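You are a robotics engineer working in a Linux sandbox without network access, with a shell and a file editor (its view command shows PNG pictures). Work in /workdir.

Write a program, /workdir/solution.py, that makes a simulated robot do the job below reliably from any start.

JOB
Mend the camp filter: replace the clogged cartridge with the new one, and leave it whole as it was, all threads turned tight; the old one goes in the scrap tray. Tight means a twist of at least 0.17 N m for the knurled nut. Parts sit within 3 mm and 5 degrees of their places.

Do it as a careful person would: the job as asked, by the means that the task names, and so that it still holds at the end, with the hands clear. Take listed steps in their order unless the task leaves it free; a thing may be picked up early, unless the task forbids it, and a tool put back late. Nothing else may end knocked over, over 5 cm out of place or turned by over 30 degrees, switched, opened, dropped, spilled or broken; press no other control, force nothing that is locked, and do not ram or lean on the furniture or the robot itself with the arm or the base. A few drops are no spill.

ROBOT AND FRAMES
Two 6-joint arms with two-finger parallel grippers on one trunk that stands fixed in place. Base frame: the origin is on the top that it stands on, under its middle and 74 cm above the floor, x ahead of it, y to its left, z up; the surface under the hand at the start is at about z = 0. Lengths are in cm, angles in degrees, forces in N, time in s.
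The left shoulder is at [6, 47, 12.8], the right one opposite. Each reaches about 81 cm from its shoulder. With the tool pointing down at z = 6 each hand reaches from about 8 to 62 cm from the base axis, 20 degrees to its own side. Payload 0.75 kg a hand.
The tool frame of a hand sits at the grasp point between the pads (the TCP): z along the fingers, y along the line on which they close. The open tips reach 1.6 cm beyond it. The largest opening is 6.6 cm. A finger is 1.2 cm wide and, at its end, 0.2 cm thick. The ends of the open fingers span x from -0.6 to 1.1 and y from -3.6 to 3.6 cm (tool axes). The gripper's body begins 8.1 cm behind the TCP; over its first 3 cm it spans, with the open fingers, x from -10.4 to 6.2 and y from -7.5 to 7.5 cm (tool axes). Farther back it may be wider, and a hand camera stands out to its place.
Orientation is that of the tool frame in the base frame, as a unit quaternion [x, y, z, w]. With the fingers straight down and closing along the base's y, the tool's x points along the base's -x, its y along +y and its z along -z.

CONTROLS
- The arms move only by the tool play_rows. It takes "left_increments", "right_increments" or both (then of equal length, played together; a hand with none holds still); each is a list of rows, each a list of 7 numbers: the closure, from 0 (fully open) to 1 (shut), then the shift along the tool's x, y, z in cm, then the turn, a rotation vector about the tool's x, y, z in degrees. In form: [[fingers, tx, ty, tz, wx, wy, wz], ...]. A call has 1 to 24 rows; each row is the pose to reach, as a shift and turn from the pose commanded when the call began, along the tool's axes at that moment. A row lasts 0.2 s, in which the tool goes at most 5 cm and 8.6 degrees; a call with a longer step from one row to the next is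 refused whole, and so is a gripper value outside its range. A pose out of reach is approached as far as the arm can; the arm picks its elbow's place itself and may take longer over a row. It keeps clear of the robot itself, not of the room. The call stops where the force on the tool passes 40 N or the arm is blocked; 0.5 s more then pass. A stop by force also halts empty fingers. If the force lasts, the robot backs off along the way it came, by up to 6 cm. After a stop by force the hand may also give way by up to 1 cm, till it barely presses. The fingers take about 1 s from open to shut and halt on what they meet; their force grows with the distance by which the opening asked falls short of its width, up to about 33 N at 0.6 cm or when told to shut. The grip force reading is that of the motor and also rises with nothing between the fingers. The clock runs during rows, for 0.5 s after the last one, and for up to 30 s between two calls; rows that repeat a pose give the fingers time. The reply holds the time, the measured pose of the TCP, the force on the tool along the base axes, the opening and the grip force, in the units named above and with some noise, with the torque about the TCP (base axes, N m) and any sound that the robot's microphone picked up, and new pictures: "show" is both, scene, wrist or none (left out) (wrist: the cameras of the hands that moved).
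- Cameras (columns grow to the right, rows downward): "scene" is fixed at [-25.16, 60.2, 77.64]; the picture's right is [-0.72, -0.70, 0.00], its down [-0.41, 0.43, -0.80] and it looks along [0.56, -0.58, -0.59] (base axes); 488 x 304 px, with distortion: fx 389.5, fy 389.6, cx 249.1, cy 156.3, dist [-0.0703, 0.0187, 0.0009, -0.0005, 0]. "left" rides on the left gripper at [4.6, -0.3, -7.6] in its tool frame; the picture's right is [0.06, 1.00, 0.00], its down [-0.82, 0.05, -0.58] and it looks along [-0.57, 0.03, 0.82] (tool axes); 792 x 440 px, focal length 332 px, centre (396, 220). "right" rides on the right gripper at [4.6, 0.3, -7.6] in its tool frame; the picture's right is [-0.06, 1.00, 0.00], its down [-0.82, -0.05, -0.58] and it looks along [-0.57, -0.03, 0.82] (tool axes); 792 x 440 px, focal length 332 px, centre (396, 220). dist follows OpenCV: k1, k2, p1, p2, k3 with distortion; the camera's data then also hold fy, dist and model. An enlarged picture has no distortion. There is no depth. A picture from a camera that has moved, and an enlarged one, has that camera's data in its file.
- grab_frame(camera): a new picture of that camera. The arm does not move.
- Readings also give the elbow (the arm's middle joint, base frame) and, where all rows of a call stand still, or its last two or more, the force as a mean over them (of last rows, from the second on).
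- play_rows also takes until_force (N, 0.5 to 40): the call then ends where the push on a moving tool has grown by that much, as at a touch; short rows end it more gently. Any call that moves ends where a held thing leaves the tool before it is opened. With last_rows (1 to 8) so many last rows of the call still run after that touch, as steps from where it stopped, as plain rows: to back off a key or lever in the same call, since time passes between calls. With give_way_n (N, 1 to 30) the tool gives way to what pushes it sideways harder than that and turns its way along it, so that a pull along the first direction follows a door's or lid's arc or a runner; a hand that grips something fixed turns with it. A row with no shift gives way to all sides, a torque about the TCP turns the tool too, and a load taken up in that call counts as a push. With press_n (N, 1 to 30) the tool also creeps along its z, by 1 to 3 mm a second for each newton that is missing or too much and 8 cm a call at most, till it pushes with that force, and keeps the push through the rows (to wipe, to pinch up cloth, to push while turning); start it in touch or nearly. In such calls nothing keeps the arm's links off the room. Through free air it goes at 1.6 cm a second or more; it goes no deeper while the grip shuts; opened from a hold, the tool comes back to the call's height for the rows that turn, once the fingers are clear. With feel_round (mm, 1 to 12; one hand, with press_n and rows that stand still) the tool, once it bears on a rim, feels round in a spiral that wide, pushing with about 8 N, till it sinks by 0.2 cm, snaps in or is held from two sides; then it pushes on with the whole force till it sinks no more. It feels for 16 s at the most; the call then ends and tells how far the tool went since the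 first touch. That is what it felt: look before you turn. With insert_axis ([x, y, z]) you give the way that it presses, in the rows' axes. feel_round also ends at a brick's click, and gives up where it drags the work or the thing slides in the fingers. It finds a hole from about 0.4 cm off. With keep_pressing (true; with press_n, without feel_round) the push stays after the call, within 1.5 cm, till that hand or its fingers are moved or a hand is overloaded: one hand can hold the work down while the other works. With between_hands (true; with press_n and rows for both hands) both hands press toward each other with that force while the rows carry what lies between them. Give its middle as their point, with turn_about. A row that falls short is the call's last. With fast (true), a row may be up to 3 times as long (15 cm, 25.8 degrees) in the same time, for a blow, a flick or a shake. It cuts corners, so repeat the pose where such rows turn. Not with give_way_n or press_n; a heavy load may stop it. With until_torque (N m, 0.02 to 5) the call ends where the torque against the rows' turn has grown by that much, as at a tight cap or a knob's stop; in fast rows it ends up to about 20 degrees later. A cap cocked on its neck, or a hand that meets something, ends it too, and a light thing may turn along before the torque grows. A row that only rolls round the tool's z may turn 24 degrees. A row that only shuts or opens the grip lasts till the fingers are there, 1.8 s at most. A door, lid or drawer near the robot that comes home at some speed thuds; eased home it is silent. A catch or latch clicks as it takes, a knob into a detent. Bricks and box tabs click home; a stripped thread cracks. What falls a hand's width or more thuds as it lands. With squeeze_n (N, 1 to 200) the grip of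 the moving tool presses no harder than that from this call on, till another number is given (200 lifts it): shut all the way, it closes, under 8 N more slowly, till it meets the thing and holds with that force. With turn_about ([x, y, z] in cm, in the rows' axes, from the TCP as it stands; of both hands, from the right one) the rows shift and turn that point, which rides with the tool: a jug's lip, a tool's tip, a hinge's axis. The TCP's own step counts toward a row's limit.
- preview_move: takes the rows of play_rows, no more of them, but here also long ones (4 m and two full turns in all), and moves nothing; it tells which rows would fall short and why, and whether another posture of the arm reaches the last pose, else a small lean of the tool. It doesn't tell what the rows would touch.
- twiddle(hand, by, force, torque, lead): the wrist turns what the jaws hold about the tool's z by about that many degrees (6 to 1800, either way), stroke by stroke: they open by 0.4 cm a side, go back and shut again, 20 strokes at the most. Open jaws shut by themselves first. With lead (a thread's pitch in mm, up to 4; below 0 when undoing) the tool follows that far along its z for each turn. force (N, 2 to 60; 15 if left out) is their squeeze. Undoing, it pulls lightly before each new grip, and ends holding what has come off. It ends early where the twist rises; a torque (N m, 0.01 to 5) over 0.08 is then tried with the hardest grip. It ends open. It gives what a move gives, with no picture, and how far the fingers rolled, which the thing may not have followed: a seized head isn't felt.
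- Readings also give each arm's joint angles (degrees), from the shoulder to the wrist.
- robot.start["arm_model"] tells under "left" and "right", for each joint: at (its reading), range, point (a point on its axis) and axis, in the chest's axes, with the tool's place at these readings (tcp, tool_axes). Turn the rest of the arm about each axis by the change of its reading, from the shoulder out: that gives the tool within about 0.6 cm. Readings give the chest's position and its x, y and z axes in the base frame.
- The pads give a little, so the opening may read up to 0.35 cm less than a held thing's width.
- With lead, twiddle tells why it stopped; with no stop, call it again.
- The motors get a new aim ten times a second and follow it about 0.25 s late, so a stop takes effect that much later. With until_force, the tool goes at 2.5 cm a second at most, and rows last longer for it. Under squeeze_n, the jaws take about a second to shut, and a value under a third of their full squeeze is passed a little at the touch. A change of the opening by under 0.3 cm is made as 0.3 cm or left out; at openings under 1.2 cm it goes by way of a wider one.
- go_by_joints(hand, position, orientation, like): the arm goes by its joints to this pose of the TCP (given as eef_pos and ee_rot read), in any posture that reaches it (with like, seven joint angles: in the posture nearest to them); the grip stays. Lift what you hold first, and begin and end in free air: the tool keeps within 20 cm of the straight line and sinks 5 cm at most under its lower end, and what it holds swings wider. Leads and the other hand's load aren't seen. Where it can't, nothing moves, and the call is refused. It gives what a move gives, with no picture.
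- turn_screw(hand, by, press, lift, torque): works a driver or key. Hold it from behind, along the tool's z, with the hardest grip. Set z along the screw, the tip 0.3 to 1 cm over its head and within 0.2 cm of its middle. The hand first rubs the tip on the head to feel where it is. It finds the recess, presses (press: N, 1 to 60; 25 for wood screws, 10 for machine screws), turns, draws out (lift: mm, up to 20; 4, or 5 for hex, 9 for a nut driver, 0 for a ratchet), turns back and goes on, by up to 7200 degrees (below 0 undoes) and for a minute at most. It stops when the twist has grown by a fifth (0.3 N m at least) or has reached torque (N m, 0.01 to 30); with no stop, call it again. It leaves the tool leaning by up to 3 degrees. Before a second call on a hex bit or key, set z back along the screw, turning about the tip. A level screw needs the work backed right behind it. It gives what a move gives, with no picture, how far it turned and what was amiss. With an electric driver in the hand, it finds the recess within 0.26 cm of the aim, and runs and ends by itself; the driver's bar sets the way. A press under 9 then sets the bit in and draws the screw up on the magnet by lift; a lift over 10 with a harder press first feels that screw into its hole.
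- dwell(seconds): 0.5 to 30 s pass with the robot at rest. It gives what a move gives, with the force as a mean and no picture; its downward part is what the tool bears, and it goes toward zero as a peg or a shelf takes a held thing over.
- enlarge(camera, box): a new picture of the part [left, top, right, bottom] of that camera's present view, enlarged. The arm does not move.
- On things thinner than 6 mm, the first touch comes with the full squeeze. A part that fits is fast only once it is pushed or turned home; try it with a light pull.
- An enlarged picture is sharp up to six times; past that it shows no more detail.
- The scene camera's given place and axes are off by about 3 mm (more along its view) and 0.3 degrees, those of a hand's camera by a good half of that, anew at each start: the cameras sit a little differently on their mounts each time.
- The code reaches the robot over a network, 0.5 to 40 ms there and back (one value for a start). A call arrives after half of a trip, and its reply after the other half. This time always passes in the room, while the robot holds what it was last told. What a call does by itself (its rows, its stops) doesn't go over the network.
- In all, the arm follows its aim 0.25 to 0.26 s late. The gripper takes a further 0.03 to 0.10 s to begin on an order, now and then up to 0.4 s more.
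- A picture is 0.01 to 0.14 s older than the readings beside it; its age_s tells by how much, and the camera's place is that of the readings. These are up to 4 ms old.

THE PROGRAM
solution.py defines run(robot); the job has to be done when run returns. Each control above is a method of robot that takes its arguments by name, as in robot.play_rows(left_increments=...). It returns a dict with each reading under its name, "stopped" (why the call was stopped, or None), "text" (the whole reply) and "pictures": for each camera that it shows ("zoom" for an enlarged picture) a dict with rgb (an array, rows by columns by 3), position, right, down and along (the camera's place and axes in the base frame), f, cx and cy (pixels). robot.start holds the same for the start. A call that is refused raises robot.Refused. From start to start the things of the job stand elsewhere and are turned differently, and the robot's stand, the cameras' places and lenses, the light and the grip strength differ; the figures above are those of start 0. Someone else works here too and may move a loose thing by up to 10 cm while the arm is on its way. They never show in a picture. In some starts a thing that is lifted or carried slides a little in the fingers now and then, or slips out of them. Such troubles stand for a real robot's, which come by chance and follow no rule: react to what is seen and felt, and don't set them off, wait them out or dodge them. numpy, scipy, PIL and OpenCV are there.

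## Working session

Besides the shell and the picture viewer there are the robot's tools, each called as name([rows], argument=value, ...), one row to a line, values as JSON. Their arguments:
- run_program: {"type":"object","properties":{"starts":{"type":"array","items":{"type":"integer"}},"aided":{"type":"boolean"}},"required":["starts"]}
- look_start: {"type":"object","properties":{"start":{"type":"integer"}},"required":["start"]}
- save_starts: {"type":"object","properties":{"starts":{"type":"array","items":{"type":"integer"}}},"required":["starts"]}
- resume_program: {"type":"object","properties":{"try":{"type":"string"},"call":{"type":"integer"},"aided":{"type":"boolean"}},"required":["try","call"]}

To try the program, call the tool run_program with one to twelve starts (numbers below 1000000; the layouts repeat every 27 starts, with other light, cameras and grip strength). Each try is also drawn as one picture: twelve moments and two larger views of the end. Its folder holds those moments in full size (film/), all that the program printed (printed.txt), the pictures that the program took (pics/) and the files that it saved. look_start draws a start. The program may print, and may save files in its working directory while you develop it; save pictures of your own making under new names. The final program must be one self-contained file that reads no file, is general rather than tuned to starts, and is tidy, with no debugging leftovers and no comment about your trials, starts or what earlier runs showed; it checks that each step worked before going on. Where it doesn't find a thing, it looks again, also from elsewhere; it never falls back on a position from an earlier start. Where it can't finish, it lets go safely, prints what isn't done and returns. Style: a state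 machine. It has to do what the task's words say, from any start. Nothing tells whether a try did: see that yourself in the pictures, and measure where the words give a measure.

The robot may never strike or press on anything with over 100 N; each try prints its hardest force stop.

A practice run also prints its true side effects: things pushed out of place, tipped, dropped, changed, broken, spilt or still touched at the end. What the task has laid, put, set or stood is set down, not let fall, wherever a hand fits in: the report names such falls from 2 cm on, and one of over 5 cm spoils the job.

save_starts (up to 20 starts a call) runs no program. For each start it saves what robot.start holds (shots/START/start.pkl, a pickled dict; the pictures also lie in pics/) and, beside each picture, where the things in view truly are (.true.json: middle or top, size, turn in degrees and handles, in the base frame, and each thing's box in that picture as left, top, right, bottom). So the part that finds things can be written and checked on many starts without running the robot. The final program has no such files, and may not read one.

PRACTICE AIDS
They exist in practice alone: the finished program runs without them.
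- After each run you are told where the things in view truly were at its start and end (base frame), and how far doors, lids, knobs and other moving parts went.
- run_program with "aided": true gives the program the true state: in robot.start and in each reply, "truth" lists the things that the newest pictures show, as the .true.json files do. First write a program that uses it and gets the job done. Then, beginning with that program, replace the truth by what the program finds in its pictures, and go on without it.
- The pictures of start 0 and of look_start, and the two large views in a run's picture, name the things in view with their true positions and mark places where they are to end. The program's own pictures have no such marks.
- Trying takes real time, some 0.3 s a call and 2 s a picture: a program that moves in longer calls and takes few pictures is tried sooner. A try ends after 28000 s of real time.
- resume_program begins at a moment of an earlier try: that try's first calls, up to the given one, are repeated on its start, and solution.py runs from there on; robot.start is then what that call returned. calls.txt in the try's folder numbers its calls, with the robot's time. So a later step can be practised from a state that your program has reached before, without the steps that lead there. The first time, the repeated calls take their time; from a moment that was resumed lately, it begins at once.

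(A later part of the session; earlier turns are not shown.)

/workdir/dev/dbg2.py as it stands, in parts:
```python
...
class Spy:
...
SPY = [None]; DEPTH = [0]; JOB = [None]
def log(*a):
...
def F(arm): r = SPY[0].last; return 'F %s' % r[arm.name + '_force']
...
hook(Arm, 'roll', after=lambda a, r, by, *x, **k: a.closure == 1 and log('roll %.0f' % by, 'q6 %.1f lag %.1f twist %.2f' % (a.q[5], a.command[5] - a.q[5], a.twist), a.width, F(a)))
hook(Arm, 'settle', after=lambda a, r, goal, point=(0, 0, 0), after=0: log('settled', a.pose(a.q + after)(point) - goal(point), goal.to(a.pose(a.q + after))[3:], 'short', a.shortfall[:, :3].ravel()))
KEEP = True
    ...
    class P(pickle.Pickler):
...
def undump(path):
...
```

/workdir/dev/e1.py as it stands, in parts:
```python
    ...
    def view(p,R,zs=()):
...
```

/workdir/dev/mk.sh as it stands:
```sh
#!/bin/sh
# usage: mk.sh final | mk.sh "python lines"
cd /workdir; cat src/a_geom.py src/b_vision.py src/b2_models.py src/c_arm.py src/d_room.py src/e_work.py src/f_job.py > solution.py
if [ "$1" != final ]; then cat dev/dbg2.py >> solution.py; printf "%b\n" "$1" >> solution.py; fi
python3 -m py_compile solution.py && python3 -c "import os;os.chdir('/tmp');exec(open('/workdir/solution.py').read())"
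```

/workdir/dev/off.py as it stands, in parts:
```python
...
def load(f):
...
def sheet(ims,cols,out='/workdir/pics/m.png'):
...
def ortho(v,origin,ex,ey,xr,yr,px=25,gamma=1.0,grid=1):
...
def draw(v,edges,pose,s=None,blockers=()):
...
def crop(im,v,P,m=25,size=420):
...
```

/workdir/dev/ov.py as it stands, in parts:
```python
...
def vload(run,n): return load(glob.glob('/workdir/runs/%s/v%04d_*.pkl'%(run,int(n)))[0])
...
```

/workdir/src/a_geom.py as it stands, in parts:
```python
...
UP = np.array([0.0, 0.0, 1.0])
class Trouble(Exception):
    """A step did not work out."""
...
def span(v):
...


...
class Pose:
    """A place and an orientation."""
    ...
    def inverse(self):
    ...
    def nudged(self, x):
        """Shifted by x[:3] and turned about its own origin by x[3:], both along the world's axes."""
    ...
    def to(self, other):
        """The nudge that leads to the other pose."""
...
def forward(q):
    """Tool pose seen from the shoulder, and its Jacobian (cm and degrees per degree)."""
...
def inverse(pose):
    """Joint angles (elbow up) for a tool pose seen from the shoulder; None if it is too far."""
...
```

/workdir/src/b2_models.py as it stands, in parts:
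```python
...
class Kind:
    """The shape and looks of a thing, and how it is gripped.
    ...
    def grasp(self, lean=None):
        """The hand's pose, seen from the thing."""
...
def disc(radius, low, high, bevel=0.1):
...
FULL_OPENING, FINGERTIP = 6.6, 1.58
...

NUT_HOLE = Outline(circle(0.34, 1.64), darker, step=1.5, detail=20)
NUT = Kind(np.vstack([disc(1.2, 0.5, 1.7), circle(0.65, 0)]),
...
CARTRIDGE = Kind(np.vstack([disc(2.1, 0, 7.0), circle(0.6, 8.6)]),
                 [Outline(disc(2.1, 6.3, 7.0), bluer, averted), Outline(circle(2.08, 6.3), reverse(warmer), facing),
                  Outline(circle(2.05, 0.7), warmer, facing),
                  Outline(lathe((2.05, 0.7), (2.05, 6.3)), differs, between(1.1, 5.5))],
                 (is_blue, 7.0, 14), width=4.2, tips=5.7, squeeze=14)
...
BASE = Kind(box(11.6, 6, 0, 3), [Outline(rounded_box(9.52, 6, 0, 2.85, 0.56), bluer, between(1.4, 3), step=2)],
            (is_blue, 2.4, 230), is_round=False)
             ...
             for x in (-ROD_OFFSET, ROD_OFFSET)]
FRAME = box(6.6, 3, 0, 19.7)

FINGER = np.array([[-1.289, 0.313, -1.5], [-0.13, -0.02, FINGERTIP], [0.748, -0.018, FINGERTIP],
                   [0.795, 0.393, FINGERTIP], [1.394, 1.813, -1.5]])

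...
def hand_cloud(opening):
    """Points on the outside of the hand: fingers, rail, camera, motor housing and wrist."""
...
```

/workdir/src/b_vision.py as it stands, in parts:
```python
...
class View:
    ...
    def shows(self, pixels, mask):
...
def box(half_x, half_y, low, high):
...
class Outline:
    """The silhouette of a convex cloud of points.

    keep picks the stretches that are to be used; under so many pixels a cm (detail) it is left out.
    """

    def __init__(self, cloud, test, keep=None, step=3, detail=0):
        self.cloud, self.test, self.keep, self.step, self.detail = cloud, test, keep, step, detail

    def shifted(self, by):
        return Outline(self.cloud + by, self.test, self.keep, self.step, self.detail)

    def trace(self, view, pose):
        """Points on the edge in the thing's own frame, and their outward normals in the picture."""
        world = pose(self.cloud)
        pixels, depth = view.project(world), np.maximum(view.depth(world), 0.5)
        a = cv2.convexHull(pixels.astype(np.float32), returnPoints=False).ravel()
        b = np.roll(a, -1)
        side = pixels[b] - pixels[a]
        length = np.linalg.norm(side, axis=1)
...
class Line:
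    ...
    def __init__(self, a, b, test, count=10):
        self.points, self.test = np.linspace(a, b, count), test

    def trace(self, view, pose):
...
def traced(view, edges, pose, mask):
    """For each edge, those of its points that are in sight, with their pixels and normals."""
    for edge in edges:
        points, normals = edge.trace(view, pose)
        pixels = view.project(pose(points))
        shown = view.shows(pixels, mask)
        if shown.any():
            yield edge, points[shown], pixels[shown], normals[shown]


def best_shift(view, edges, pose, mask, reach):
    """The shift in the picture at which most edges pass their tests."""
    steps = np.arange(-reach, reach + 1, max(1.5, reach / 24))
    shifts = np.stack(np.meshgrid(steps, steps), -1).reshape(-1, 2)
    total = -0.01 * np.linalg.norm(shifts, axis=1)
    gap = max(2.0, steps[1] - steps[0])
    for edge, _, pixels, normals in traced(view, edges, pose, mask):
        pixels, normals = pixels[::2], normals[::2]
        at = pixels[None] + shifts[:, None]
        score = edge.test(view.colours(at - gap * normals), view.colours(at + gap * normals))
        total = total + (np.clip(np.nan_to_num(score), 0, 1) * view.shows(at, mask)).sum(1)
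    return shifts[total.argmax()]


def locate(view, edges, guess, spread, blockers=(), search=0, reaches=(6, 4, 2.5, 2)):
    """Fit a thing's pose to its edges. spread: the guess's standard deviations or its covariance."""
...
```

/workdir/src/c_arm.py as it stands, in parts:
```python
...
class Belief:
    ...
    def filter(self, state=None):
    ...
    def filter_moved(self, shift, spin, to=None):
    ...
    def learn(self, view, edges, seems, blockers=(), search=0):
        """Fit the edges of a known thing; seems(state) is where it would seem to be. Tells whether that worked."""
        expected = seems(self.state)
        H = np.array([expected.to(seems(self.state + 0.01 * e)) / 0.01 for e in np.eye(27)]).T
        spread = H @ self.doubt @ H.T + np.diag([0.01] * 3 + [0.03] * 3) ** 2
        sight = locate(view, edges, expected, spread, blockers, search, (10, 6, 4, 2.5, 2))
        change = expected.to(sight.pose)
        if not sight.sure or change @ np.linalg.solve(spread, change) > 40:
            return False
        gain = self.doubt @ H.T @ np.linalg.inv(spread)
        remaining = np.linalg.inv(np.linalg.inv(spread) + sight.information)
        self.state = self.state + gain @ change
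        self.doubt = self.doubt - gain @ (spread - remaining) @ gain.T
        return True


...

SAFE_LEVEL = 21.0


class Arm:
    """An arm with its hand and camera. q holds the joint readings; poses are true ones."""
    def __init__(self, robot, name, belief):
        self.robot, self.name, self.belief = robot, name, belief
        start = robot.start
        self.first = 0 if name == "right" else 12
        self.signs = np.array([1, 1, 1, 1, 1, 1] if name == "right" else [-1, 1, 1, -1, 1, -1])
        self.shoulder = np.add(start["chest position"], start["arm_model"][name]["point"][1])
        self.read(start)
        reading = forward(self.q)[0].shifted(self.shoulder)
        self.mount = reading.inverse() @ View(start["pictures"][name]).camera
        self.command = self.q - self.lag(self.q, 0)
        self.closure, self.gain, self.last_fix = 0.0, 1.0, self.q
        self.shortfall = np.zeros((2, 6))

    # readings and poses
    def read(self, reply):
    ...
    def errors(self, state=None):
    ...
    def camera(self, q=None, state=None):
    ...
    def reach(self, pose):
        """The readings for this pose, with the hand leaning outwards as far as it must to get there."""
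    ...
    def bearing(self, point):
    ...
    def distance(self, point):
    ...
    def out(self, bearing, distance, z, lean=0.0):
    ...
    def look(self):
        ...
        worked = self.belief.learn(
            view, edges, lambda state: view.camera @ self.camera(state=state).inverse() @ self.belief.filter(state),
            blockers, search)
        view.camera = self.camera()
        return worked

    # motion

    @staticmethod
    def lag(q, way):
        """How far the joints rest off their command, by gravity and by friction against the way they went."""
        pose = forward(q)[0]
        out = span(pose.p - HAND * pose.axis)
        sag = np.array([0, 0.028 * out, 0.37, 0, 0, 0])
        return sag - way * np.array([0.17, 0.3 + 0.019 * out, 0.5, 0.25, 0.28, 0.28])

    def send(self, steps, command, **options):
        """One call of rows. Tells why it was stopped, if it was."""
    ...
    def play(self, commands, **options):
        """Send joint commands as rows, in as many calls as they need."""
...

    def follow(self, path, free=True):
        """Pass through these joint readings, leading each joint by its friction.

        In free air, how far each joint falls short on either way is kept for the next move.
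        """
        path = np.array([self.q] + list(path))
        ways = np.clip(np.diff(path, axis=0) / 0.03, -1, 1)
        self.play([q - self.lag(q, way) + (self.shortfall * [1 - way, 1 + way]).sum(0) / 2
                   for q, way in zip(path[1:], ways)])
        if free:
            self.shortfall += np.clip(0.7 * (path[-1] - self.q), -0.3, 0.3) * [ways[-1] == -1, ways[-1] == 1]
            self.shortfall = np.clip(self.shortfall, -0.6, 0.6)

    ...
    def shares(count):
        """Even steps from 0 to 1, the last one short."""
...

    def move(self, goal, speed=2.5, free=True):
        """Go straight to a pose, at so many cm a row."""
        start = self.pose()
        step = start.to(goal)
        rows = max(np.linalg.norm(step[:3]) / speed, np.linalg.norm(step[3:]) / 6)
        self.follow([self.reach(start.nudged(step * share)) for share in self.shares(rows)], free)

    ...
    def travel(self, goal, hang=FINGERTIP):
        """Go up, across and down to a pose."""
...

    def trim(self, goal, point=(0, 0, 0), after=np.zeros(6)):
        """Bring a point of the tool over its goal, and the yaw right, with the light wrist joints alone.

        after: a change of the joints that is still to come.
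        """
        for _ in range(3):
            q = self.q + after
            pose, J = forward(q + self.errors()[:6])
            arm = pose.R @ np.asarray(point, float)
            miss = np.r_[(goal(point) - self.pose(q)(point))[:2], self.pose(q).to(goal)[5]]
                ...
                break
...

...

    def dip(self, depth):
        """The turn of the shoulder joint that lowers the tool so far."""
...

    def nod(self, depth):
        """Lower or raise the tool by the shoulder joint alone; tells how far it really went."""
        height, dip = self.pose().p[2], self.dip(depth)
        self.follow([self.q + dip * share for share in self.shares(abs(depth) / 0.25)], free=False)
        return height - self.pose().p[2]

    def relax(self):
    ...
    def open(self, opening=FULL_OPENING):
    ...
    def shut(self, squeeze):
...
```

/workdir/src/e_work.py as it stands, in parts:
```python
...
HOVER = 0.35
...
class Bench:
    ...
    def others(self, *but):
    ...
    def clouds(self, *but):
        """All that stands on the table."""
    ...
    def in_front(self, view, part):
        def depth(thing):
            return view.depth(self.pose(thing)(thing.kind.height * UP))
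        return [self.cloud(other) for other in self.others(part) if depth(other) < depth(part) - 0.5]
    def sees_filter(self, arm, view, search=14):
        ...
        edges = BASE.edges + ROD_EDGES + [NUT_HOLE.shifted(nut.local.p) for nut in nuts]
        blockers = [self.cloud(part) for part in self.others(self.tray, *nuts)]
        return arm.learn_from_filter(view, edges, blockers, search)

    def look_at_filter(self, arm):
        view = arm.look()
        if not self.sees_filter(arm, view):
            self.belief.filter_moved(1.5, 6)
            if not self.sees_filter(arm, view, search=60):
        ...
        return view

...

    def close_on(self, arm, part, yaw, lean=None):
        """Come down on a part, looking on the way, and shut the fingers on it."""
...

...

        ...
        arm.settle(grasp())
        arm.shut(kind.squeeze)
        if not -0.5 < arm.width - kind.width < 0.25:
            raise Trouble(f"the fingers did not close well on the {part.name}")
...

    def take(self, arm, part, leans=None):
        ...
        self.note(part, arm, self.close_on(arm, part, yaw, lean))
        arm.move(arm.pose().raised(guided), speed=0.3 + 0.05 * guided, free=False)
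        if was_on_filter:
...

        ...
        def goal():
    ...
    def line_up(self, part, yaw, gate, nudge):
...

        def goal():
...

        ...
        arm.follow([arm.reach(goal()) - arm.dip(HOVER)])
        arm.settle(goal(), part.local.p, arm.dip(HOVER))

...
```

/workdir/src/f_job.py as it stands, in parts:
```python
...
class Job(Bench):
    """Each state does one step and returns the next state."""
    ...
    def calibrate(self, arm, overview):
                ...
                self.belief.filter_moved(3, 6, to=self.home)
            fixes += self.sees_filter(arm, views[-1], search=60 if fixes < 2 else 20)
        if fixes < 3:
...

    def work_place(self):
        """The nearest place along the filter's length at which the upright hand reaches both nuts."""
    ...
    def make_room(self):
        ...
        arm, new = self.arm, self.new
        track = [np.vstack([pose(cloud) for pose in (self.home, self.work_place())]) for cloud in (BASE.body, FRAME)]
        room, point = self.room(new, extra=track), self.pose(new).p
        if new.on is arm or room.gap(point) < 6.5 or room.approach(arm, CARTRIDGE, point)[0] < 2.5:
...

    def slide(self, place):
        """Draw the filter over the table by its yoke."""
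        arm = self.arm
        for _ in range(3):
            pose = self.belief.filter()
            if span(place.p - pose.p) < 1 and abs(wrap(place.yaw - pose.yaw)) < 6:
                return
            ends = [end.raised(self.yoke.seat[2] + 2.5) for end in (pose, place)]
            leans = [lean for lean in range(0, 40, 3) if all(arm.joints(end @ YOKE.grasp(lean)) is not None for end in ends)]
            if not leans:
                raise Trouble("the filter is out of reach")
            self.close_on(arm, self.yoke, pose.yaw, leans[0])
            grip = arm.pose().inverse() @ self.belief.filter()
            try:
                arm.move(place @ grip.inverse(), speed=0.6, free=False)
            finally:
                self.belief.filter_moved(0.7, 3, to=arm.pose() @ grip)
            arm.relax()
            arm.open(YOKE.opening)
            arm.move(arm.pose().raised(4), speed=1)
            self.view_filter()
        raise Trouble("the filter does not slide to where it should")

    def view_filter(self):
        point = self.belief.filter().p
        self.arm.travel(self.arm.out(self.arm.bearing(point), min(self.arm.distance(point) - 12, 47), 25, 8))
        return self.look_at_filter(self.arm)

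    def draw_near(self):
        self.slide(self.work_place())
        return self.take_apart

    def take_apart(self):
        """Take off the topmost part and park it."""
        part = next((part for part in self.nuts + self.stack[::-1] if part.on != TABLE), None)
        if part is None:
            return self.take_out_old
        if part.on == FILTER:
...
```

```bash
cd /workdir && python3 - <<'E'
p='src/b_vision.py'; s=open(p).read()
s=s.replace('''    keep picks the stretches that are to be used; under so many pixels a cm (detail) it is left out.
    """

    def __init__(self, cloud, test, keep=None, step=3, detail=0):
        self.cloud, self.test, self.keep, self.step, self.detail = cloud, test, keep, step, detail

    def shifted(self, by):
        return Outline(self.cloud + by, self.test, self.keep, self.step, self.detail)
''','''    keep picks the stretches that are to be used; under so many pixels a cm (detail) it is left out;
    nothing but the fingers can hide one that is on top.
    """

    def __init__(self, cloud, test, keep=None, step=3, detail=0, on_top=False):
        self.cloud, self.test, self.keep, self.step, self.detail, self.on_top = cloud, test, keep, step, detail, on_top

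    def shifted(self, by):
        return Outline(self.cloud + by, self.test, self.keep, self.step, self.detail, self.on_top)
''')
s=s.replace('''        self.points, self.test = np.linspace(a, b, count), test
''','''        self.points, self.test, self.on_top = np.linspace(a, b, count), test, True
''')
s=s.replace('''        shown = view.shows(pixels, mask)
        if shown.any():''','''        shown = view.shows(pixels, view.hidden if edge.on_top else mask)
        if shown.any():''')
s=s.replace('''        total = total + (np.clip(np.nan_to_num(score), 0, 1) * view.shows(at, mask)).sum(1)''','''        total = total + (np.clip(np.nan_to_num(score), 0, 1) * view.shows(at, view.hidden)).sum(1)''')
open(p,'w').write(s)

p='src/b2_models.py'; s=open(p).read()
s=s.replace("darker, step=1.5, detail=20)","darker, step=1.5, detail=20, on_top=True)")
open(p,'w').write(s)

p='src/c_arm.py'; s=open(p).read()
s=s.replace('''        """Fit the edges of a known thing; seems(state) is where it would seem to be. Tells whether that worked."""''','''        """Fit the edges of a known thing; seems(state) is where it would seem to be.

        Tells whether that worked; None if too little of the thing is in sight to say.
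        """''')
s=s.replace('''> 40:
            return False''','''> 40:
            return False if sight.expected > 70 else None''')
s=s.replace('''        self.shortfall = np.zeros((2, 6))
''','')
s=s.replace('''SAFE_LEVEL = 21.0
''','''SAFE_LEVEL = 21.0
SHAKE = (0.9, -0.7, 0.55, -0.4, 0.25, -0.12, 0)
''')
a=s.index("    def follow(self"); b=s.index("    @staticmethod\n    def shares")
s=s[:a]+'''    def follow(self, path):
        """Pass through these joint readings, leading each joint by its friction."""
        path = np.array([self.q] + list(path))
        ways = np.clip(np.diff(path, axis=0) / 0.03, -1, 1)
        self.play([q - self.lag(q, way) for q, way in zip(path[1:], ways)])

'''+s[b:]
s=s.replace("def move(self, goal, speed=2.5, free=True):","def move(self, goal, speed=2.5):").replace("for share in self.shares(rows)], free)","for share in self.shares(rows)])")
s=s.replace("self.shares(abs(depth) / 0.25)], free=False)","self.shares(abs(depth) / 0.25)])")
s=s.replace("sag = np.array([0, 0.028 * out, 0.37, 0, 0, 0])","sag = np.array([0, 0.028 * out + 0.1, 0.33, 0, 0.05, 0])")
s=s.replace("np.array([0.17, 0.3 + 0.019 * out, 0.5, 0.25, 0.28, 0.28])","np.array([0.15, 0.3 + 0.019 * out, 0.42, 0.22, 0.25, 0.2])")
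a=s.index("    def trim(self"); b=s.index("    def dip(self")
s=s[:a]+'''    def trim(self, goal, point, after, within):
        """Bring a point of the tool over its goal with the light wrist joints, shaking off their friction."""
        for _ in range(5):
            q = self.q + after
            pose, J = forward(q + self.errors()[:6])
            miss = np.r_[(goal(point) - self.pose(q)(point))[:2], self.pose(q).to(goal)[5]]
            if span(miss) < within and abs(miss[2]) < 0.7:
                break
            shift = J[:3, 3:] + np.radians(np.cross(J[3:, 3:].T, pose.R @ point)).T
            wrist = self.q[3:] + np.clip(np.linalg.solve(np.vstack([shift[:2], J[5, 3:]]), miss), -2, 2)
            self.play([np.r_[self.command[:3], wrist + shake] for shake in SHAKE])

    def settle(self, goal, point=np.zeros(3), after=np.zeros(6), within=0.1):
        """Bring a point of the tool to its place in a pose close by. after: a change of the joints still to come."""
        def miss():
            return self.pose(self.q + after).to(goal)

        for _ in range(2):
            if span(miss()) > 0.3 or np.linalg.norm(miss()[3:]) > 1:
                self.follow([self.reach(goal) - after])
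        lead = 0.0
        for _ in range(4):
            if abs(miss()[2]) < 0.13:
                break
            depth = lead - miss()[2]
            lead = np.clip(depth - self.nod(depth), -0.3, 0.3)
        self.trim(goal, point, after, within)

'''+s[b:]
open(p,'w').write(s)

p='src/e_work.py'; s=open(p).read()
s=s.replace("return view.depth(self.pose(thing)(thing.kind.height * UP))","return view.depth(self.pose(thing)(thing.kind.patch[1] * UP))")
s=s.replace("self.others(self.tray, *nuts)]","self.others(self.tray)]")
s=s.replace("        if not self.sees_filter(arm, view):\n            self.belief.filter_moved(1.5, 6)","        if self.sees_filter(arm, view) is False:\n            self.belief.filter_moved(1.5, 6)")
s=s.replace(", free=False","")
s=s.replace("arm.settle(goal(), part.local.p, arm.dip(HOVER))","arm.settle(goal(), part.local.p, arm.dip(HOVER), within=0.05)")
s=s.replace("def close_on(self, arm, part, yaw, lean=None):","def close_on(self, arm, part, yaw, lean=None, squeeze=None):").replace("        arm.shut(kind.squeeze)\n        if not -0.5 < arm.width - kind.width","        arm.shut(squeeze or kind.squeeze)\n        if not -0.5 < arm.width - kind.width")
open(p,'w').write(s)

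p='src/f_job.py'; s=open(p).read()
s=s.replace(", free=False","")
s=s.replace("fixes += self.sees_filter(arm, views[-1], search=60 if fixes < 2 else 20)","fixes += bool(self.sees_filter(arm, views[-1], search=60 if fixes < 2 else 20))")
s=s.replace("self.close_on(arm, self.yoke, pose.yaw, leans[0])","self.close_on(arm, self.yoke, pose.yaw, leans[0] + 3, squeeze=200)")
open(p,'w').write(s)

p='dev/dbg2.py'; s=open(p).read()
s=s.replace("after=lambda a, r, goal, point=(0, 0, 0), after=0: log('settled', a.pose(a.q + after)(point) - goal(point), goal.to(a.pose(a.q + after))[3:], 'short', a.shortfall[:, :3].ravel())","after=lambda a, r, goal, point=(0, 0, 0), after=0, **k: log('settled', a.pose(a.q + after)(point) - goal(point), goal.to(a.pose(a.q + after))[3:])")
open(p,'w').write(s)
E
cat > dev/exp.py <<'E'
_move=Arm.move
def move(a,goal,speed=2.5):
    if a.closure==1 and span(goal.p-a.pose().p)>3 and speed==.6:
        s=a.pose(); d=s.to(goal)
        for k in range(1,7):
            _move(a,s.nudged(d*k/6),speed); a.look(); log('sliding',a.pose().to(s.nudged(d*k/6)),F(a),a.width,SPY[0].truth.get('filter base'))
    else: _move(a,goal,speed)
Arm.move=move
RESUME='019_start4/s0072_draw_near.pk'; STOP_AT='take_apart'
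E
dev/mk.sh "$(cat dev/exp.py)"
```

```text
(no output)
```

resume_program(try="runs/019_start4", call=72, aided=true)

```text
start 4: the program ran to its end; ended at 110 s after 30 calls; force stops 0; side effects: none; picture: runs/022_start4/film.png
truly, at the start (base frame, cm): new cartridge middle [15.3, -13.3, 4.3], turned -98.0 degrees; carbon block middle [22.0, 5.0, 13.2], turned -90.0 degrees; strainer disc middle [22.0, 5.0, 14.5], turned -90.0 degrees; filter dome middle [22.0, 5.0, 10.0], turned -90.0 degrees; yoke bar middle [22.0, 5.0, 17.5], turned -90.0 degrees; knurled nut middle [22.0, 10.2, 18.8], turned -90.0 degrees; knurled nut middle [22.0, -0.2, 18.8], turned -90.0 degrees; clogged cartridge middle [22.0, 5.0, 8.1], turned -90.0 degrees; scrap top [23.0, 32.0, 0.4], turned -90.0 degrees; filter leaflet middle [48.8, 31.4, 13.3], turned -84.0 degrees; scrap tray middle [23.0, 32.0, 1.3], turned -90.0 degrees; filter base middle [22.0, 5.0, 9.4], turned -90.0 degrees
truly, at the end (base frame, cm): new cartridge middle [41.7, -22.0, 4.3], turned -72.0 degrees; carbon block middle [21.8, 3.4, 13.2], turned -89.0 degrees; strainer disc middle [21.8, 3.4, 14.5], turned -88.0 degrees; filter dome middle [21.8, 3.5, 10.0], turned -90.0 degrees; yoke bar middle [21.8, 3.5, 17.5], turned -90.0 degrees; knurled nut middle [21.8, 8.7, 18.8], turned -89.0 degrees; knurled nut middle [21.8, -1.7, 18.8], turned -89.0 degrees; clogged cartridge middle [21.8, 3.4, 8.1], turned -89.0 degrees; scrap top [23.0, 32.0, 0.4], turned -90.0 degrees; filter base middle [21.8, 3.5, 9.4], turned -90.0 degrees; filter leaflet middle [48.8, 31.4, 13.3], turned -84.0 degrees; scrap tray middle [23.0, 32.0, 1.3], turned -90.0 degrees
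<run_path>.Trouble: the yoke is not under the hand
calls 102 clock 110.4
```

```bash
cd /workdir && cut -c1-330 $(ls -d runs/*/ | tail -1)log.txt
```

```text
[72 82s] == STATE draw_near 11:35:50
[72 82s] slide P[21.6  -4.55  0.  ]
[72 82s]  close_on r yoke 90.64 9
[77 89s]   filter r True 107/1.00 F [21.48  5.42] 90.6 err [-0.52  0.42] 0.6 tilt 0 [-0.29 -0.59  0.25  4.33 -1.13  0.18  0.14  0.03  0.02  0.02 -0.1   0.02]
[77 89s]   sees yoke True 139/0.70 [-0.   -0.01 17.03] tilt [ 0.   -0.01] true [22.0, 5.0, 17.5] tilt 0 err [-0.5   0.41  0.03] yaw err 0.9
[79 90s]   filter r True 107/1.00 F [21.47  5.41] 90.6 err [-0.53  0.41] 0.6 tilt 0 [-0.28 -0.57  0.26  4.33 -1.18  0.21  0.14  0.03  0.02  0.02 -0.1   0.02]
[79 90s]   sees yoke True 135/0.65 [ 0.   -0.02 17.  ] tilt [ 0.   -0.02] true [22.0, 5.0, 17.5] tilt 0 err [-0.51  0.42 -0.  ] yaw err 0.9
[80 91s]   settled [-0.06  0.01 -0.01] [0.1  0.07 0.17]
[81 92s]   shut 2.52 32.6 F [1.7, 7.3, 0.2]
[83 94s]  sliding [-0.06 -0.41 -0.44 -1.51  0.36  0.19] F [9.9, 33.8, 7.4] 2.52 [{'name': 'filter base', 'centre': [22.0, 4.4, 9.8], 'size': [23.2, 12.0, 18.7], 'yaw': -90.0, 'tilt': 3, 'foot_top_z': [-0.2, 19.8]}]
[85 95s]  sliding [-0.02 -0.5  -0.98 -2.07  0.62  0.25] F [8.6, 30.9, 8.7] 2.52 [{'name': 'filter base', 'centre': [22.0, 3.6, 10.5], 'size': [23.2, 12.0, 18.7], 'yaw': -90.0, 'tilt': 8, 'foot_top_z': [-0.4, 21.4]}]
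[87 97s]  sliding [-0.05 -0.57 -1.36 -2.71  0.55  0.27] F [7.8, 27.6, 8.6] 2.52 [{'name': 'filter base', 'centre': [22.0, 2.7, 11.1], 'size': [23.2, 12.0, 18.7], 'yaw': -90.0, 'tilt': 13, 'foot_top_z': [-0.6, 22.7]}]
[89 98s]  sliding [-0.04 -0.51 -1.64 -3.02  0.9   0.34] F [7.4, 25.0, 12.4] 2.52 [{'name': 'filter base', 'centre': [22.0, 1.7, 11.6], 'size': [23.2, 12.0, 18.7], 'yaw': -90.0, 'tilt': 18, 'foot_top_z': [-0.8, 24.0]}]
[91 100s]  sliding [-0.04 -0.43 -1.78 -3.34  0.92  0.24] F [4.8, 13.9, 8.8] 2.52 [{'name': 'filter base', 'centre': [22.0, 0.7, 12.0], 'size': [23.2, 12.0, 18.7], 'yaw': -90.0, 'tilt': 23, 'foot_top_z': [-1.1, 25.1]}]
[93 102s]  sliding [ 0.11 -0.42 -1.78 -3.03  0.95  0.05] F [6.4, 23.3, 15.3] 2.52 [{'name': 'filter base', 'centre': [21.8, -0.9, 12.1], 'size': [23.2, 12.0, 18.7], 'yaw': -90.0, 'tilt': 23, 'foot_top_z': [-1.1, 25.2]}]
[98 107s]  filter r None 23/0.35 F [21.8  -3.13] 90.6 err [-0.   -6.63] 0.6 tilt 0 [-0.28 -0.57  0.26  4.33 -1.18  0.21  0.14  0.03  0.02  0.02 -0.1   0.02]
[98 107s]  close_on r yoke 90.62 3
[102 110s]   filter r True 106/0.47 F [21.45 -1.84] 90.9 err [-0.35 -5.34] 0.9 tilt 0 [-0.29 -0.6   0.23  4.31 -1.13  0.22  0.14  0.03  0.02  0.02 -0.09  0.02]
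[102 110s]   sees yoke False 53/0.29 [ 0.   -0.02 17.  ] tilt [ 0.   -0.02] true [21.8, 3.5, 17.5] tilt 0 err [-0.33 -5.34 -0.  ] yaw err 1.1
[102 110s] Traceback (most recent call last):
  File "solution.py", line 1634, in run
    job.run(state)
    ~~~~~~~^^^^^^^
  File "solution.py", line 1518, in run
    state = self.step(state)
  File "solution.py", line 1626, in step
    return _step(job, state)
  File "solution.py", line 1521, in step
    return state()
  File "solution.py", line 1424, in draw_near
    self.slide(self.work_place())
    ~~~~~~~~~~^^^^^^^^^^^^^^^^^^^
  File "solution.py", line 1583, in g
    try: r = f(self, *a, **k)
             ~^^^^^^^^^^^^^^^
  File "solution.py", line 1406, in slide
    self.close_on(arm, self.yoke, pose.yaw, leans[0] + 3, squeeze=200)
    ~~~~~~~~~~~~~^^^^^^^^^^^^^^^^^^^^^^^^^^^^^^^^^^^^^^^^^^^^^^^^^^^^^
  File "solution.py", line 1583, in g
    try: r = f(self, *a, **k)
             ~^^^^^^^^^^^^^^^
  File "solution.py", line 1078, in close_on
    raise Trouble(f"the {part.name} is not under the hand")
<run_path>.Trouble: the yoke is not under the hand
```

```bash
cd /workdir && cat > dev/p3.py <<'E'
exec(open('/workdir/dev/ov.py').read().split("if __name__")[0])
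ims=[]
for run,ns in (('019_start4',(41,43,45,47,20,26)),('019_start0',(41,43,45,47,20,26))):
    j=undump(glob.glob('/workdir/runs/%s/s0048*.pk'%run)[0]); F=j.belief.filter()
    for n in ns:
        v=vload(run,n); arm=j.arm if v.arm=='right' else j.helper; v.camera=arm.camera(v.q)
        sg=-1 if v.arm=='right' else 1
        im=ortho(v,F([sg*10,0,1.5]),F.R[:,0],F.R[:,1],(-3,3),(-3,3),px=45)
        ims.append(im)
sheet(ims,6)
E
python3 dev/p3.py
```

```text
(no output)
```

View /workdir/pics/m.png

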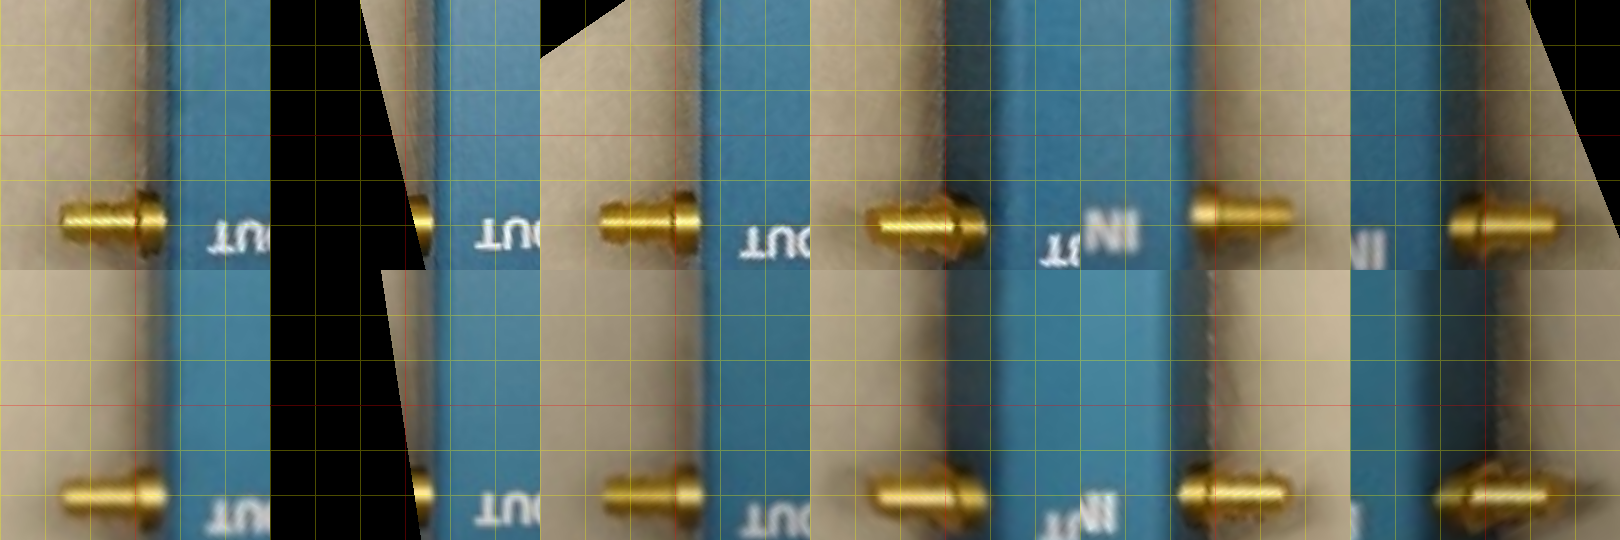

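```bash
cd /workdir && python3 - <<'E'
import json,glob
print({(t['name'],t['yaw']) for f in glob.glob('shots/*/pics/*scene*.true.json') for t in (lambda d: d if isinstance(d,list) else d.get('things',d))(json.load(open(f))) if t['name'] in('filter base','scrap tray')})
p='src/b2_models.py'; s=open(p).read()
s=s.replace('''FRAME = box(6.6, 3, 0, 19.7)
''','''FRAME = box(6.6, 3, 0, 19.7)
BARB = Kind(disc(0.45, 1, 2), [], None, width=0.9, tips=0.85, squeeze=200, lean=42)
PULLING, PUSHING = Pose([-10.5, -2, 0]) @ BARB.grasp(), Pose([-9.9, -0.3, 0.5]) @ BARB.grasp()
''')
open(p,'w').write(s)
p='src/e_work.py'; s=open(p).read()
s=s.replace("def close_on(self, arm, part, yaw, lean=None, squeeze=None):","def close_on(self, arm, part, yaw, lean=None):").replace("arm.shut(squeeze or kind.squeeze)","arm.shut(kind.squeeze)")
open(p,'w').write(s)
p='src/f_job.py'; s=open(p).read()
a=s.index("    def slide(self"); b=s.index("    def draw_near")
s=s[:a]+'''    def slide(self, place):
        """Move the filter along its length, low down so that it does not tip.

        It is drawn by its hose barb, or pushed with both fingertips.
        """
        arm = self.arm
        for _ in range(4):
            way = self.belief.filter().inverse()(place.p)[0]
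            if abs(way) < 1:
                return
            hold = PULLING if way < 0 else PUSHING
            self.view_filter()
            arm.open(3.5 if way < 0 else FULL_OPENING)
            arm.travel(self.belief.filter() @ hold.shifted([-4, 0, 5]))
            self.look_at_filter(arm)
            arm.move(self.belief.filter() @ hold.shifted([-1.5, 0, 0.5]), speed=1)
            self.look_at_filter(arm)
            arm.move(self.belief.filter() @ hold, speed=0.4)
            if way < 0:
                arm.settle(self.belief.filter() @ hold)
                arm.shut(BARB.squeeze)
                if abs(arm.width - BARB.width) > 0.5:
                    raise Trouble("the fingers did not close well on the filter's barb")
            arm.move(place @ hold, speed=0.6)
            self.belief.filter_moved(0.5 + 0.05 * abs(way), 1 + 0.4 * abs(way), to=arm.pose() @ hold.inverse())
            arm.relax()
            arm.open(3.5 if way < 0 else FULL_OPENING)
            arm.move(place @ hold.shifted([-4, 0, 2]), speed=1)
            self.view_filter()
        raise Trouble("the filter does not slide to where it should")

    def view_filter(self):
        point = self.belief.filter().p
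        self.arm.travel(self.arm.out(self.arm.bearing(point), min(self.arm.distance(point) - 16, 47), 26, 5))
        return self.look_at_filter(self.arm)

'''+s[b:]
s=s.replace('''        track = [np.vstack([pose(cloud) for pose in (self.home, self.work_place())]) for cloud in (BASE.body, FRAME)]
''','''        ends, clouds = (self.home, self.work_place()), [BASE.body, FRAME]
        if span(ends[1].p - ends[0].p) >= 1:
            clouds.append(PULLING.shifted([-4, 0, 0])(hand_cloud(FULL_OPENING)))
        track = [np.vstack([end(cloud) for end in ends]) for cloud in clouds]
''')
open(p,'w').write(s)
E
cat > dev/exp.py <<'E'
_move=Arm.move
def move(a,goal,speed=2.5):
    if span(goal.p-a.pose().p)>3 and speed==.6:
        s=a.pose(); d=s.to(goal)
        for k in range(1,5):
            _move(a,s.nudged(d*k/4),speed); a.look(); log('sliding',a.pose().to(s.nudged(d*k/4)),F(a),a.width,[(t['centre'],t['yaw'],t['tilt']) for t in SPY[0].truth.get('filter base',[])])
    else: _move(a,goal,speed)
Arm.move=move
def take_apart(j): return j.put_back
Job.take_apart=take_apart
RESUME='019_start4/s0072_draw_near.pk'
E
dev/mk.sh "$(cat dev/exp.py)"
```

```text
{('scrap tray', -90.0), ('filter base', -90.0)}
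```

resume_program(try="runs/019_start4", call=72, aided=true)

```text
start 4: the program ran to its end; ended at 146 s after 51 calls; force stops 0; side effects: none; picture: runs/023_start4/film.png
truly, at the start (base frame, cm): new cartridge middle [15.3, -13.3, 4.3], turned -98.0 degrees; carbon block middle [22.0, 5.0, 13.2], turned -90.0 degrees; strainer disc middle [22.0, 5.0, 14.5], turned -90.0 degrees; filter dome middle [22.0, 5.0, 10.0], turned -90.0 degrees; yoke bar middle [22.0, 5.0, 17.5], turned -90.0 degrees; knurled nut middle [22.0, 10.2, 18.8], turned -90.0 degrees; knurled nut middle [22.0, -0.2, 18.8], turned -90.0 degrees; clogged cartridge middle [22.0, 5.0, 8.1], turned -90.0 degrees; scrap top [23.0, 32.0, 0.4], turned -90.0 degrees; filter leaflet middle [48.8, 31.4, 13.3], turned -84.0 degrees; scrap tray middle [23.0, 32.0, 1.3], turned -90.0 degrees; filter base middle [22.0, 5.0, 9.4], turned -90.0 degrees
truly, at the end (base frame, cm): new cartridge middle [41.7, -22.0, 4.3], turned -72.0 degrees; carbon block middle [22.7, 4.0, 13.2], turned -91.0 degrees; strainer disc middle [22.8, 4.0, 14.5], turned -91.0 degrees; filter dome middle [22.7, 4.1, 10.0], turned -91.0 degrees; yoke bar middle [22.7, 4.1, 17.5], turned -91.0 degrees; knurled nut middle [22.8, 9.3, 18.8], turned -91.0 degrees; knurled nut middle [22.6, -1.1, 18.8], turned -91.0 degrees; clogged cartridge middle [22.7, 4.0, 8.1], turned -91.0 degrees; scrap top [23.0, 32.0, 0.4], turned -90.0 degrees; filter leaflet middle [48.8, 31.4, 13.3], turned -84.0 degrees; scrap tray middle [23.0, 32.0, 1.3], turned -90.0 degrees
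calls 123 clock 145.9
```

```bash
cd /workdir && cut -c1-230 $(ls -d runs/*/ | tail -1)log.txt
```

```text
[72 82s] == STATE draw_near 11:39:18
[72 82s] slide P[21.6  -4.55  0.  ]
[75 86s]  filter r True 78/0.94 F [21.48  5.45] 90.6 err [-0.52  0.45] 0.6 tilt 0 [-0.28 -0.71  0.19  4.31 -0.96  0.28  0.14  0.03  0.02  0.01 -0.1   0.01]
[79 92s]  filter r True 70/1.00 F [21.65  5.47] 90.8 err [-0.35  0.47] 0.8 tilt 0 [-0.26 -0.5   0.07  4.08 -0.94 -0.08  0.15  0.02  0.02 -0.03 -0.14 -0.01]
[81 95s]  filter r True 33/1.00 F [21.66  5.58] 90.8 err [-0.34  0.58] 0.8 tilt 0 [-0.16 -0.22 -0.07  4.1  -0.87 -0.02  0.15  0.02  0.02 -0.02 -0.18 -0.  ]
[84 100s]  settled [ 0.03 -0.01 -0.14] [-0.6  -0.1   0.03]
[85 101s]  shut 0.94 33.3 F [-6.0, -10.3, 4.9]
[87 103s]  sliding [ 0.36 -0.32  0.15  0.13 -0.32 -0.52] F [5.2, 21.2, -12.0] 0.91 [([22.0, 3.0, 9.4], -93.0, 0)]
[89 105s]  sliding [ 0.35 -0.41  0.2   0.19 -0.33 -0.52] F [5.2, 21.9, -11.6] 0.91 [([22.1, 0.6, 9.4], -93.0, 0)]
[91 106s]  sliding [ 0.29 -0.23  0.24  0.31 -0.26 -0.59] F [5.1, 21.4, -11.9] 0.91 [([22.2, -2.1, 9.4], -94.0, 0)]
[93 108s]  sliding [ 0.29 -0.19  0.31  0.38 -0.55 -0.41] F [6.0, 20.5, -14.4] 0.91 [([22.3, -4.6, 9.4], -94.0, 0)]
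[99 117s]  filter r True 49/0.92 F [22.   -3.99] 86.7 err [-0.3   0.61] 0.7 tilt 0 [-0.04 -0.25 -0.18  4.15 -1.01  0.09  0.15  0.02  0.02 -0.03 -0.18 -0.01]
[99 117s] == STATE take_apart 11:40:31
[99 117s] == STATE put_back 11:40:31
[99 117s] slide P[21.49  5.45  0.  ]
[101 118s]  filter r True 49/0.91 F [22.03 -3.96] 86.6 err [-0.27  0.64] 0.6 tilt 0 [-0.14 -0.22 -0.21  4.1  -1.    0.08  0.15  0.01  0.02 -0.04 -0.18 -0.01]
[105 123s]  filter r True 132/1.00 F [22.07 -4.04] 86.6 err [-0.23  0.56] 0.6 tilt 0 [-0.11 -0.26 -0.1   4.05 -0.95  0.12  0.16  0.01  0.03 -0.04 -0.22 -0.01]
[107 125s]  filter r True 72/0.92 F [22.09 -4.  ] 86.6 err [-0.21  0.6 ] 0.6 tilt 0 [-0.1  -0.12 -0.2   4.06 -0.85  0.11  0.16  0.01  0.03 -0.04 -0.24 -0.02]
[110 129s]  sliding [-0.34  0.71  0.48  1.1   0.38  0.47] F [-6.1, -20.9, 3.5] 6.61 [([22.4, -2.9, 9.4], -94.0, 0)]
[112 131s]  sliding [-0.41  0.9   0.69  1.75  0.07  0.73] F [-6.2, -25.6, 3.1] 6.61 [([22.6, -0.7, 9.4], -93.0, 0)]
[114 132s]  sliding [-0.35  0.92  0.66  1.5  -0.2   0.87] F [-5.1, -26.4, 4.4] 6.61 [([22.7, 1.6, 9.4], -92.0, 0)]
[116 135s]  sliding [-0.54  0.83  0.71  1.49 -0.08  0.88] F [-3.4, -20.9, 4.7] 6.61 [([22.7, 4.0, 9.4], -91.0, 0)]
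[122 142s]  filter r True 78/0.95 F [22.31  4.75] 89.9 err [-0.39  0.65] 0.9 tilt 0 [-0.02 -0.25 -0.22  4.06 -0.98  0.21  0.17  0.02  0.03 -0.04 -0.26 -0.01]
```

```bash
cd /workdir && sed -i 's/            arm.move(place @ hold, speed=0.6)/            arm.move(place @ hold.shifted([0.5 * np.sign(way), 0, 0]), speed=0.6)/' src/f_job.py && ls runs/019_start0/*.pk && dev/mk.sh "RESUME='019_start0/s0362_take_apart.pk'"; cat > dev/lg.sh <<'E'
#!/bin/sh
# usage: lg.sh rundir [from] [to]
d=$(ls -d /workdir/runs/$1* | tail -1)
sed 's/ tilt 0 \[.*//; s/ tilt \[ *-\?0\.0\?[0-9]\? \+-\?0\.0\?[0-9]\? *\]//' $d/log.txt | sed -n "${2:-1},${3:-\$}p" | cut -c1-175
E
chmod +x dev/lg.sh
```

```text
runs/019_start0/s0000_survey.pk
runs/019_start0/s0048_draw_near.pk
runs/019_start0/s0048_make_room.pk
runs/019_start0/s0048_take_apart.pk
runs/019_start0/s0151_take_apart.pk
runs/019_start0/s0261_take_apart.pk
runs/019_start0/s0287_take_apart.pk
runs/019_start0/s0309_take_apart.pk
runs/019_start0/s0335_take_apart.pk
runs/019_start0/s0362_take_apart.pk
```

resume_program(try="runs/019_start0", call=362, aided=true)

```text
start 0: the program ran to its end; ended at 503 s after 27 calls; force stops 0; side effects: none; picture: runs/024_start0/film.png
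truly, at the start (base frame, cm): new cartridge middle [27.3, -34.5, 4.3], turned -44.0 degrees; carbon block middle [22.0, -10.0, 13.2], turned -90.0 degrees; strainer disc middle [22.0, -10.0, 14.5], turned -90.0 degrees; filter dome middle [22.0, -10.0, 10.0], turned -90.0 degrees; yoke bar middle [22.0, -10.0, 17.5], turned -90.0 degrees; knurled nut middle [22.0, -4.8, 18.8], turned -90.0 degrees; knurled nut middle [22.0, -15.2, 18.8], turned -90.0 degrees; clogged cartridge middle [22.0, -10.0, 8.1], turned -90.0 degrees; scrap top [23.0, 17.0, 0.4], turned -90.0 degrees; filter base middle [22.0, -10.0, 9.4], turned -90.0 degrees; scrap tray middle [23.0, 17.0, 1.3], turned -90.0 degrees
truly, at the end (base frame, cm): new cartridge middle [27.3, -34.5, 4.3], turned -44.0 degrees; seal ring middle [9.8, -21.8, 0.4], turned 21.0 degrees; carbon block middle [32.8, -58.9, 1.6], turned 167.0 degrees; filter dome middle [47.8, -58.7, 7.0], turned -164.0 degrees; yoke bar middle [35.3, -46.8, 0.5], turned -180.0 degrees; knurled nut middle [39.1, -18.5, 0.9], turned -77.0 degrees; clogged cartridge middle [22.0, -10.1, 8.1], turned -91.0 degrees; scrap top [23.0, 17.0, 0.4], turned -90.0 degrees; filter base middle [22.0, -10.1, 9.4], turned -90.0 degrees; scrap tray middle [23.0, 17.0, 1.3], turned -90.0 degrees; filter leaflet middle [53.5, 10.7, 13.3], turned -88.0 degrees
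<run_path>.Trouble: the clogged cartridge is not under the hand
calls 389 clock 503.2
```

```bash
cd /workdir && dev/lg.sh 024
```

```text
[362 463s] == STATE take_apart 11:55:06
[362 463s] take r seal ring
[362 463s]  close_on r seal ring 58.65 None
[367 472s]   filter r True 370/0.93 F [ 23.03 -10.11] 88.6 err [ 1.03 -0.01] -1.4
[367 472s]   sees seal ring True 122/1.00 [-0.08  0.11 10.77] true [21.9, -10.1, 11.2] tilt 0 err [ 1.01 -0.09 -0.03]
[369 474s]   filter r True 357/0.92 F [ 23.03 -10.11] 88.6 err [ 1.03 -0.01] -1.4
[369 474s]   sees seal ring True 135/0.99 [-0.08  0.11 10.76] true [21.9, -10.1, 11.2] tilt 0 err [ 1.01 -0.08 -0.04]
[370 475s]   settled [ 0.09  0.01 -0.11] [-0.07 -0.11 -0.04]
[371 476s]   shut 3.76 4.7 F [4.1, 9.2, 0.3]
[373 480s] set_down r seal ring [ 10.52 -21.41   0.  ] 170.00
[376 486s]  sees seal ring True 104/1.00 [ 0.13 -0.02  1.77] tilt [ 1.1  -0.18] true [9.6, -21.5, 4.0] tilt 1 err [ 0.9   0.08 -0.08]
[376 486s]  sees seal ring True 104/1.00 [ 0.16 -0.02  1.73] tilt [-0.19  0.16] true [9.6, -21.5, 4.0] tilt 1 err [ 0.92  0.08 -0.04]
[378 489s]  nod 0.35 -> 0.23 z 1.93 F [-2.5, -5.0, 2.7]
[379 490s]  nod 0.35 -> 0.18 z 1.75 F [-1.4, -1.7, 6.8]
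[380 491s]  nod 0.35 -> 0.09 z 1.65 F [-0.5, 0.6, 12.1]
[384 494s]  sees seal ring True 121/1.00 [ 10.67 -21.73  -0.02] true [9.8, -21.8, 0.4] tilt 0 err [ 0.87  0.07 -0.02]
[384 494s] == STATE take_apart 11:55:42
[384 494s] == STATE take_out_old 11:55:42
[384 494s] take r clogged cartridge
[384 494s]  close_on r clogged cartridge 58.62 None
[389 503s]   filter r True 383/0.94 F [ 23.03 -10.12] 88.6 err [ 1.03 -0.02] -1.4
[389 503s]   sees clogged cartridge False 43/0.36 [0.  0.  3.8] true [22.0, -10.1, 8.1] tilt 0 err [ 1.03 -0.02  0.  ]
[389 503s] Traceback (most recent call last):
  File "solution.py", line 1647, in run
    job.run(state)
    ~~~~~~~^^^^^^^
  File "solution.py", line 1531, in run
    state = self.step(state)
  File "solution.py", line 1639, in step
    return _step(job, state)
  File "solution.py", line 1534, in step
    return state()
  File "solution.py", line 1472, in take_out_old
    self.take(self.arm, self.old)
    ~~~~~~~~~^^^^^^^^^^^^^^^^^^^^
  File "solution.py", line 1596, in g
    try: r = f(self, *a, **k)
             ~^^^^^^^^^^^^^^^
  File "solution.py", line 1100, in take
    self.note(part, arm, self.close_on(arm, part, yaw, lean))
                         ~~~~~~~~~~~~~^^^^^^^^^^^^^^^^^^^^^^
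  File "solution.py", line 1596, in g
    try: r = f(self, *a, **k)
             ~^^^^^^^^^^^^^^^
  File "solution.py", line 1080, in close_on
    raise Trouble(f"the {part.name} is not under the hand")
<run_path>.Trouble: the clogged cartridge is not under the hand
```

```bash
cd /workdir && cat > dev/p4.py <<'E'
exec(open('/workdir/dev/ov.py').read().split("if __name__")[0])
v=vload('024_start0',389); on,p,R=v.parts['clogged cartridge']; P=Pose(p,R)
ims=[]
for search in (16,0):
    s=locate(v,CARTRIDGE.edges,P,[.8,.8,.15,.05,.05,.05],search=search); print(P.to(s.pose),s.matched,s.expected)
    ims.append(crop(draw(v,CARTRIDGE.edges,s.pose,s),v,s.pose(CARTRIDGE.body),m=80,size=600))
sheet(ims,2)
E
python3 dev/p4.py
```

```text
[ 0.01 -0.04  0.22  0.04 -0.    0.  ] 61 119
[-0.03 -0.09  0.29  0.03 -0.02  0.  ] 35 121
```

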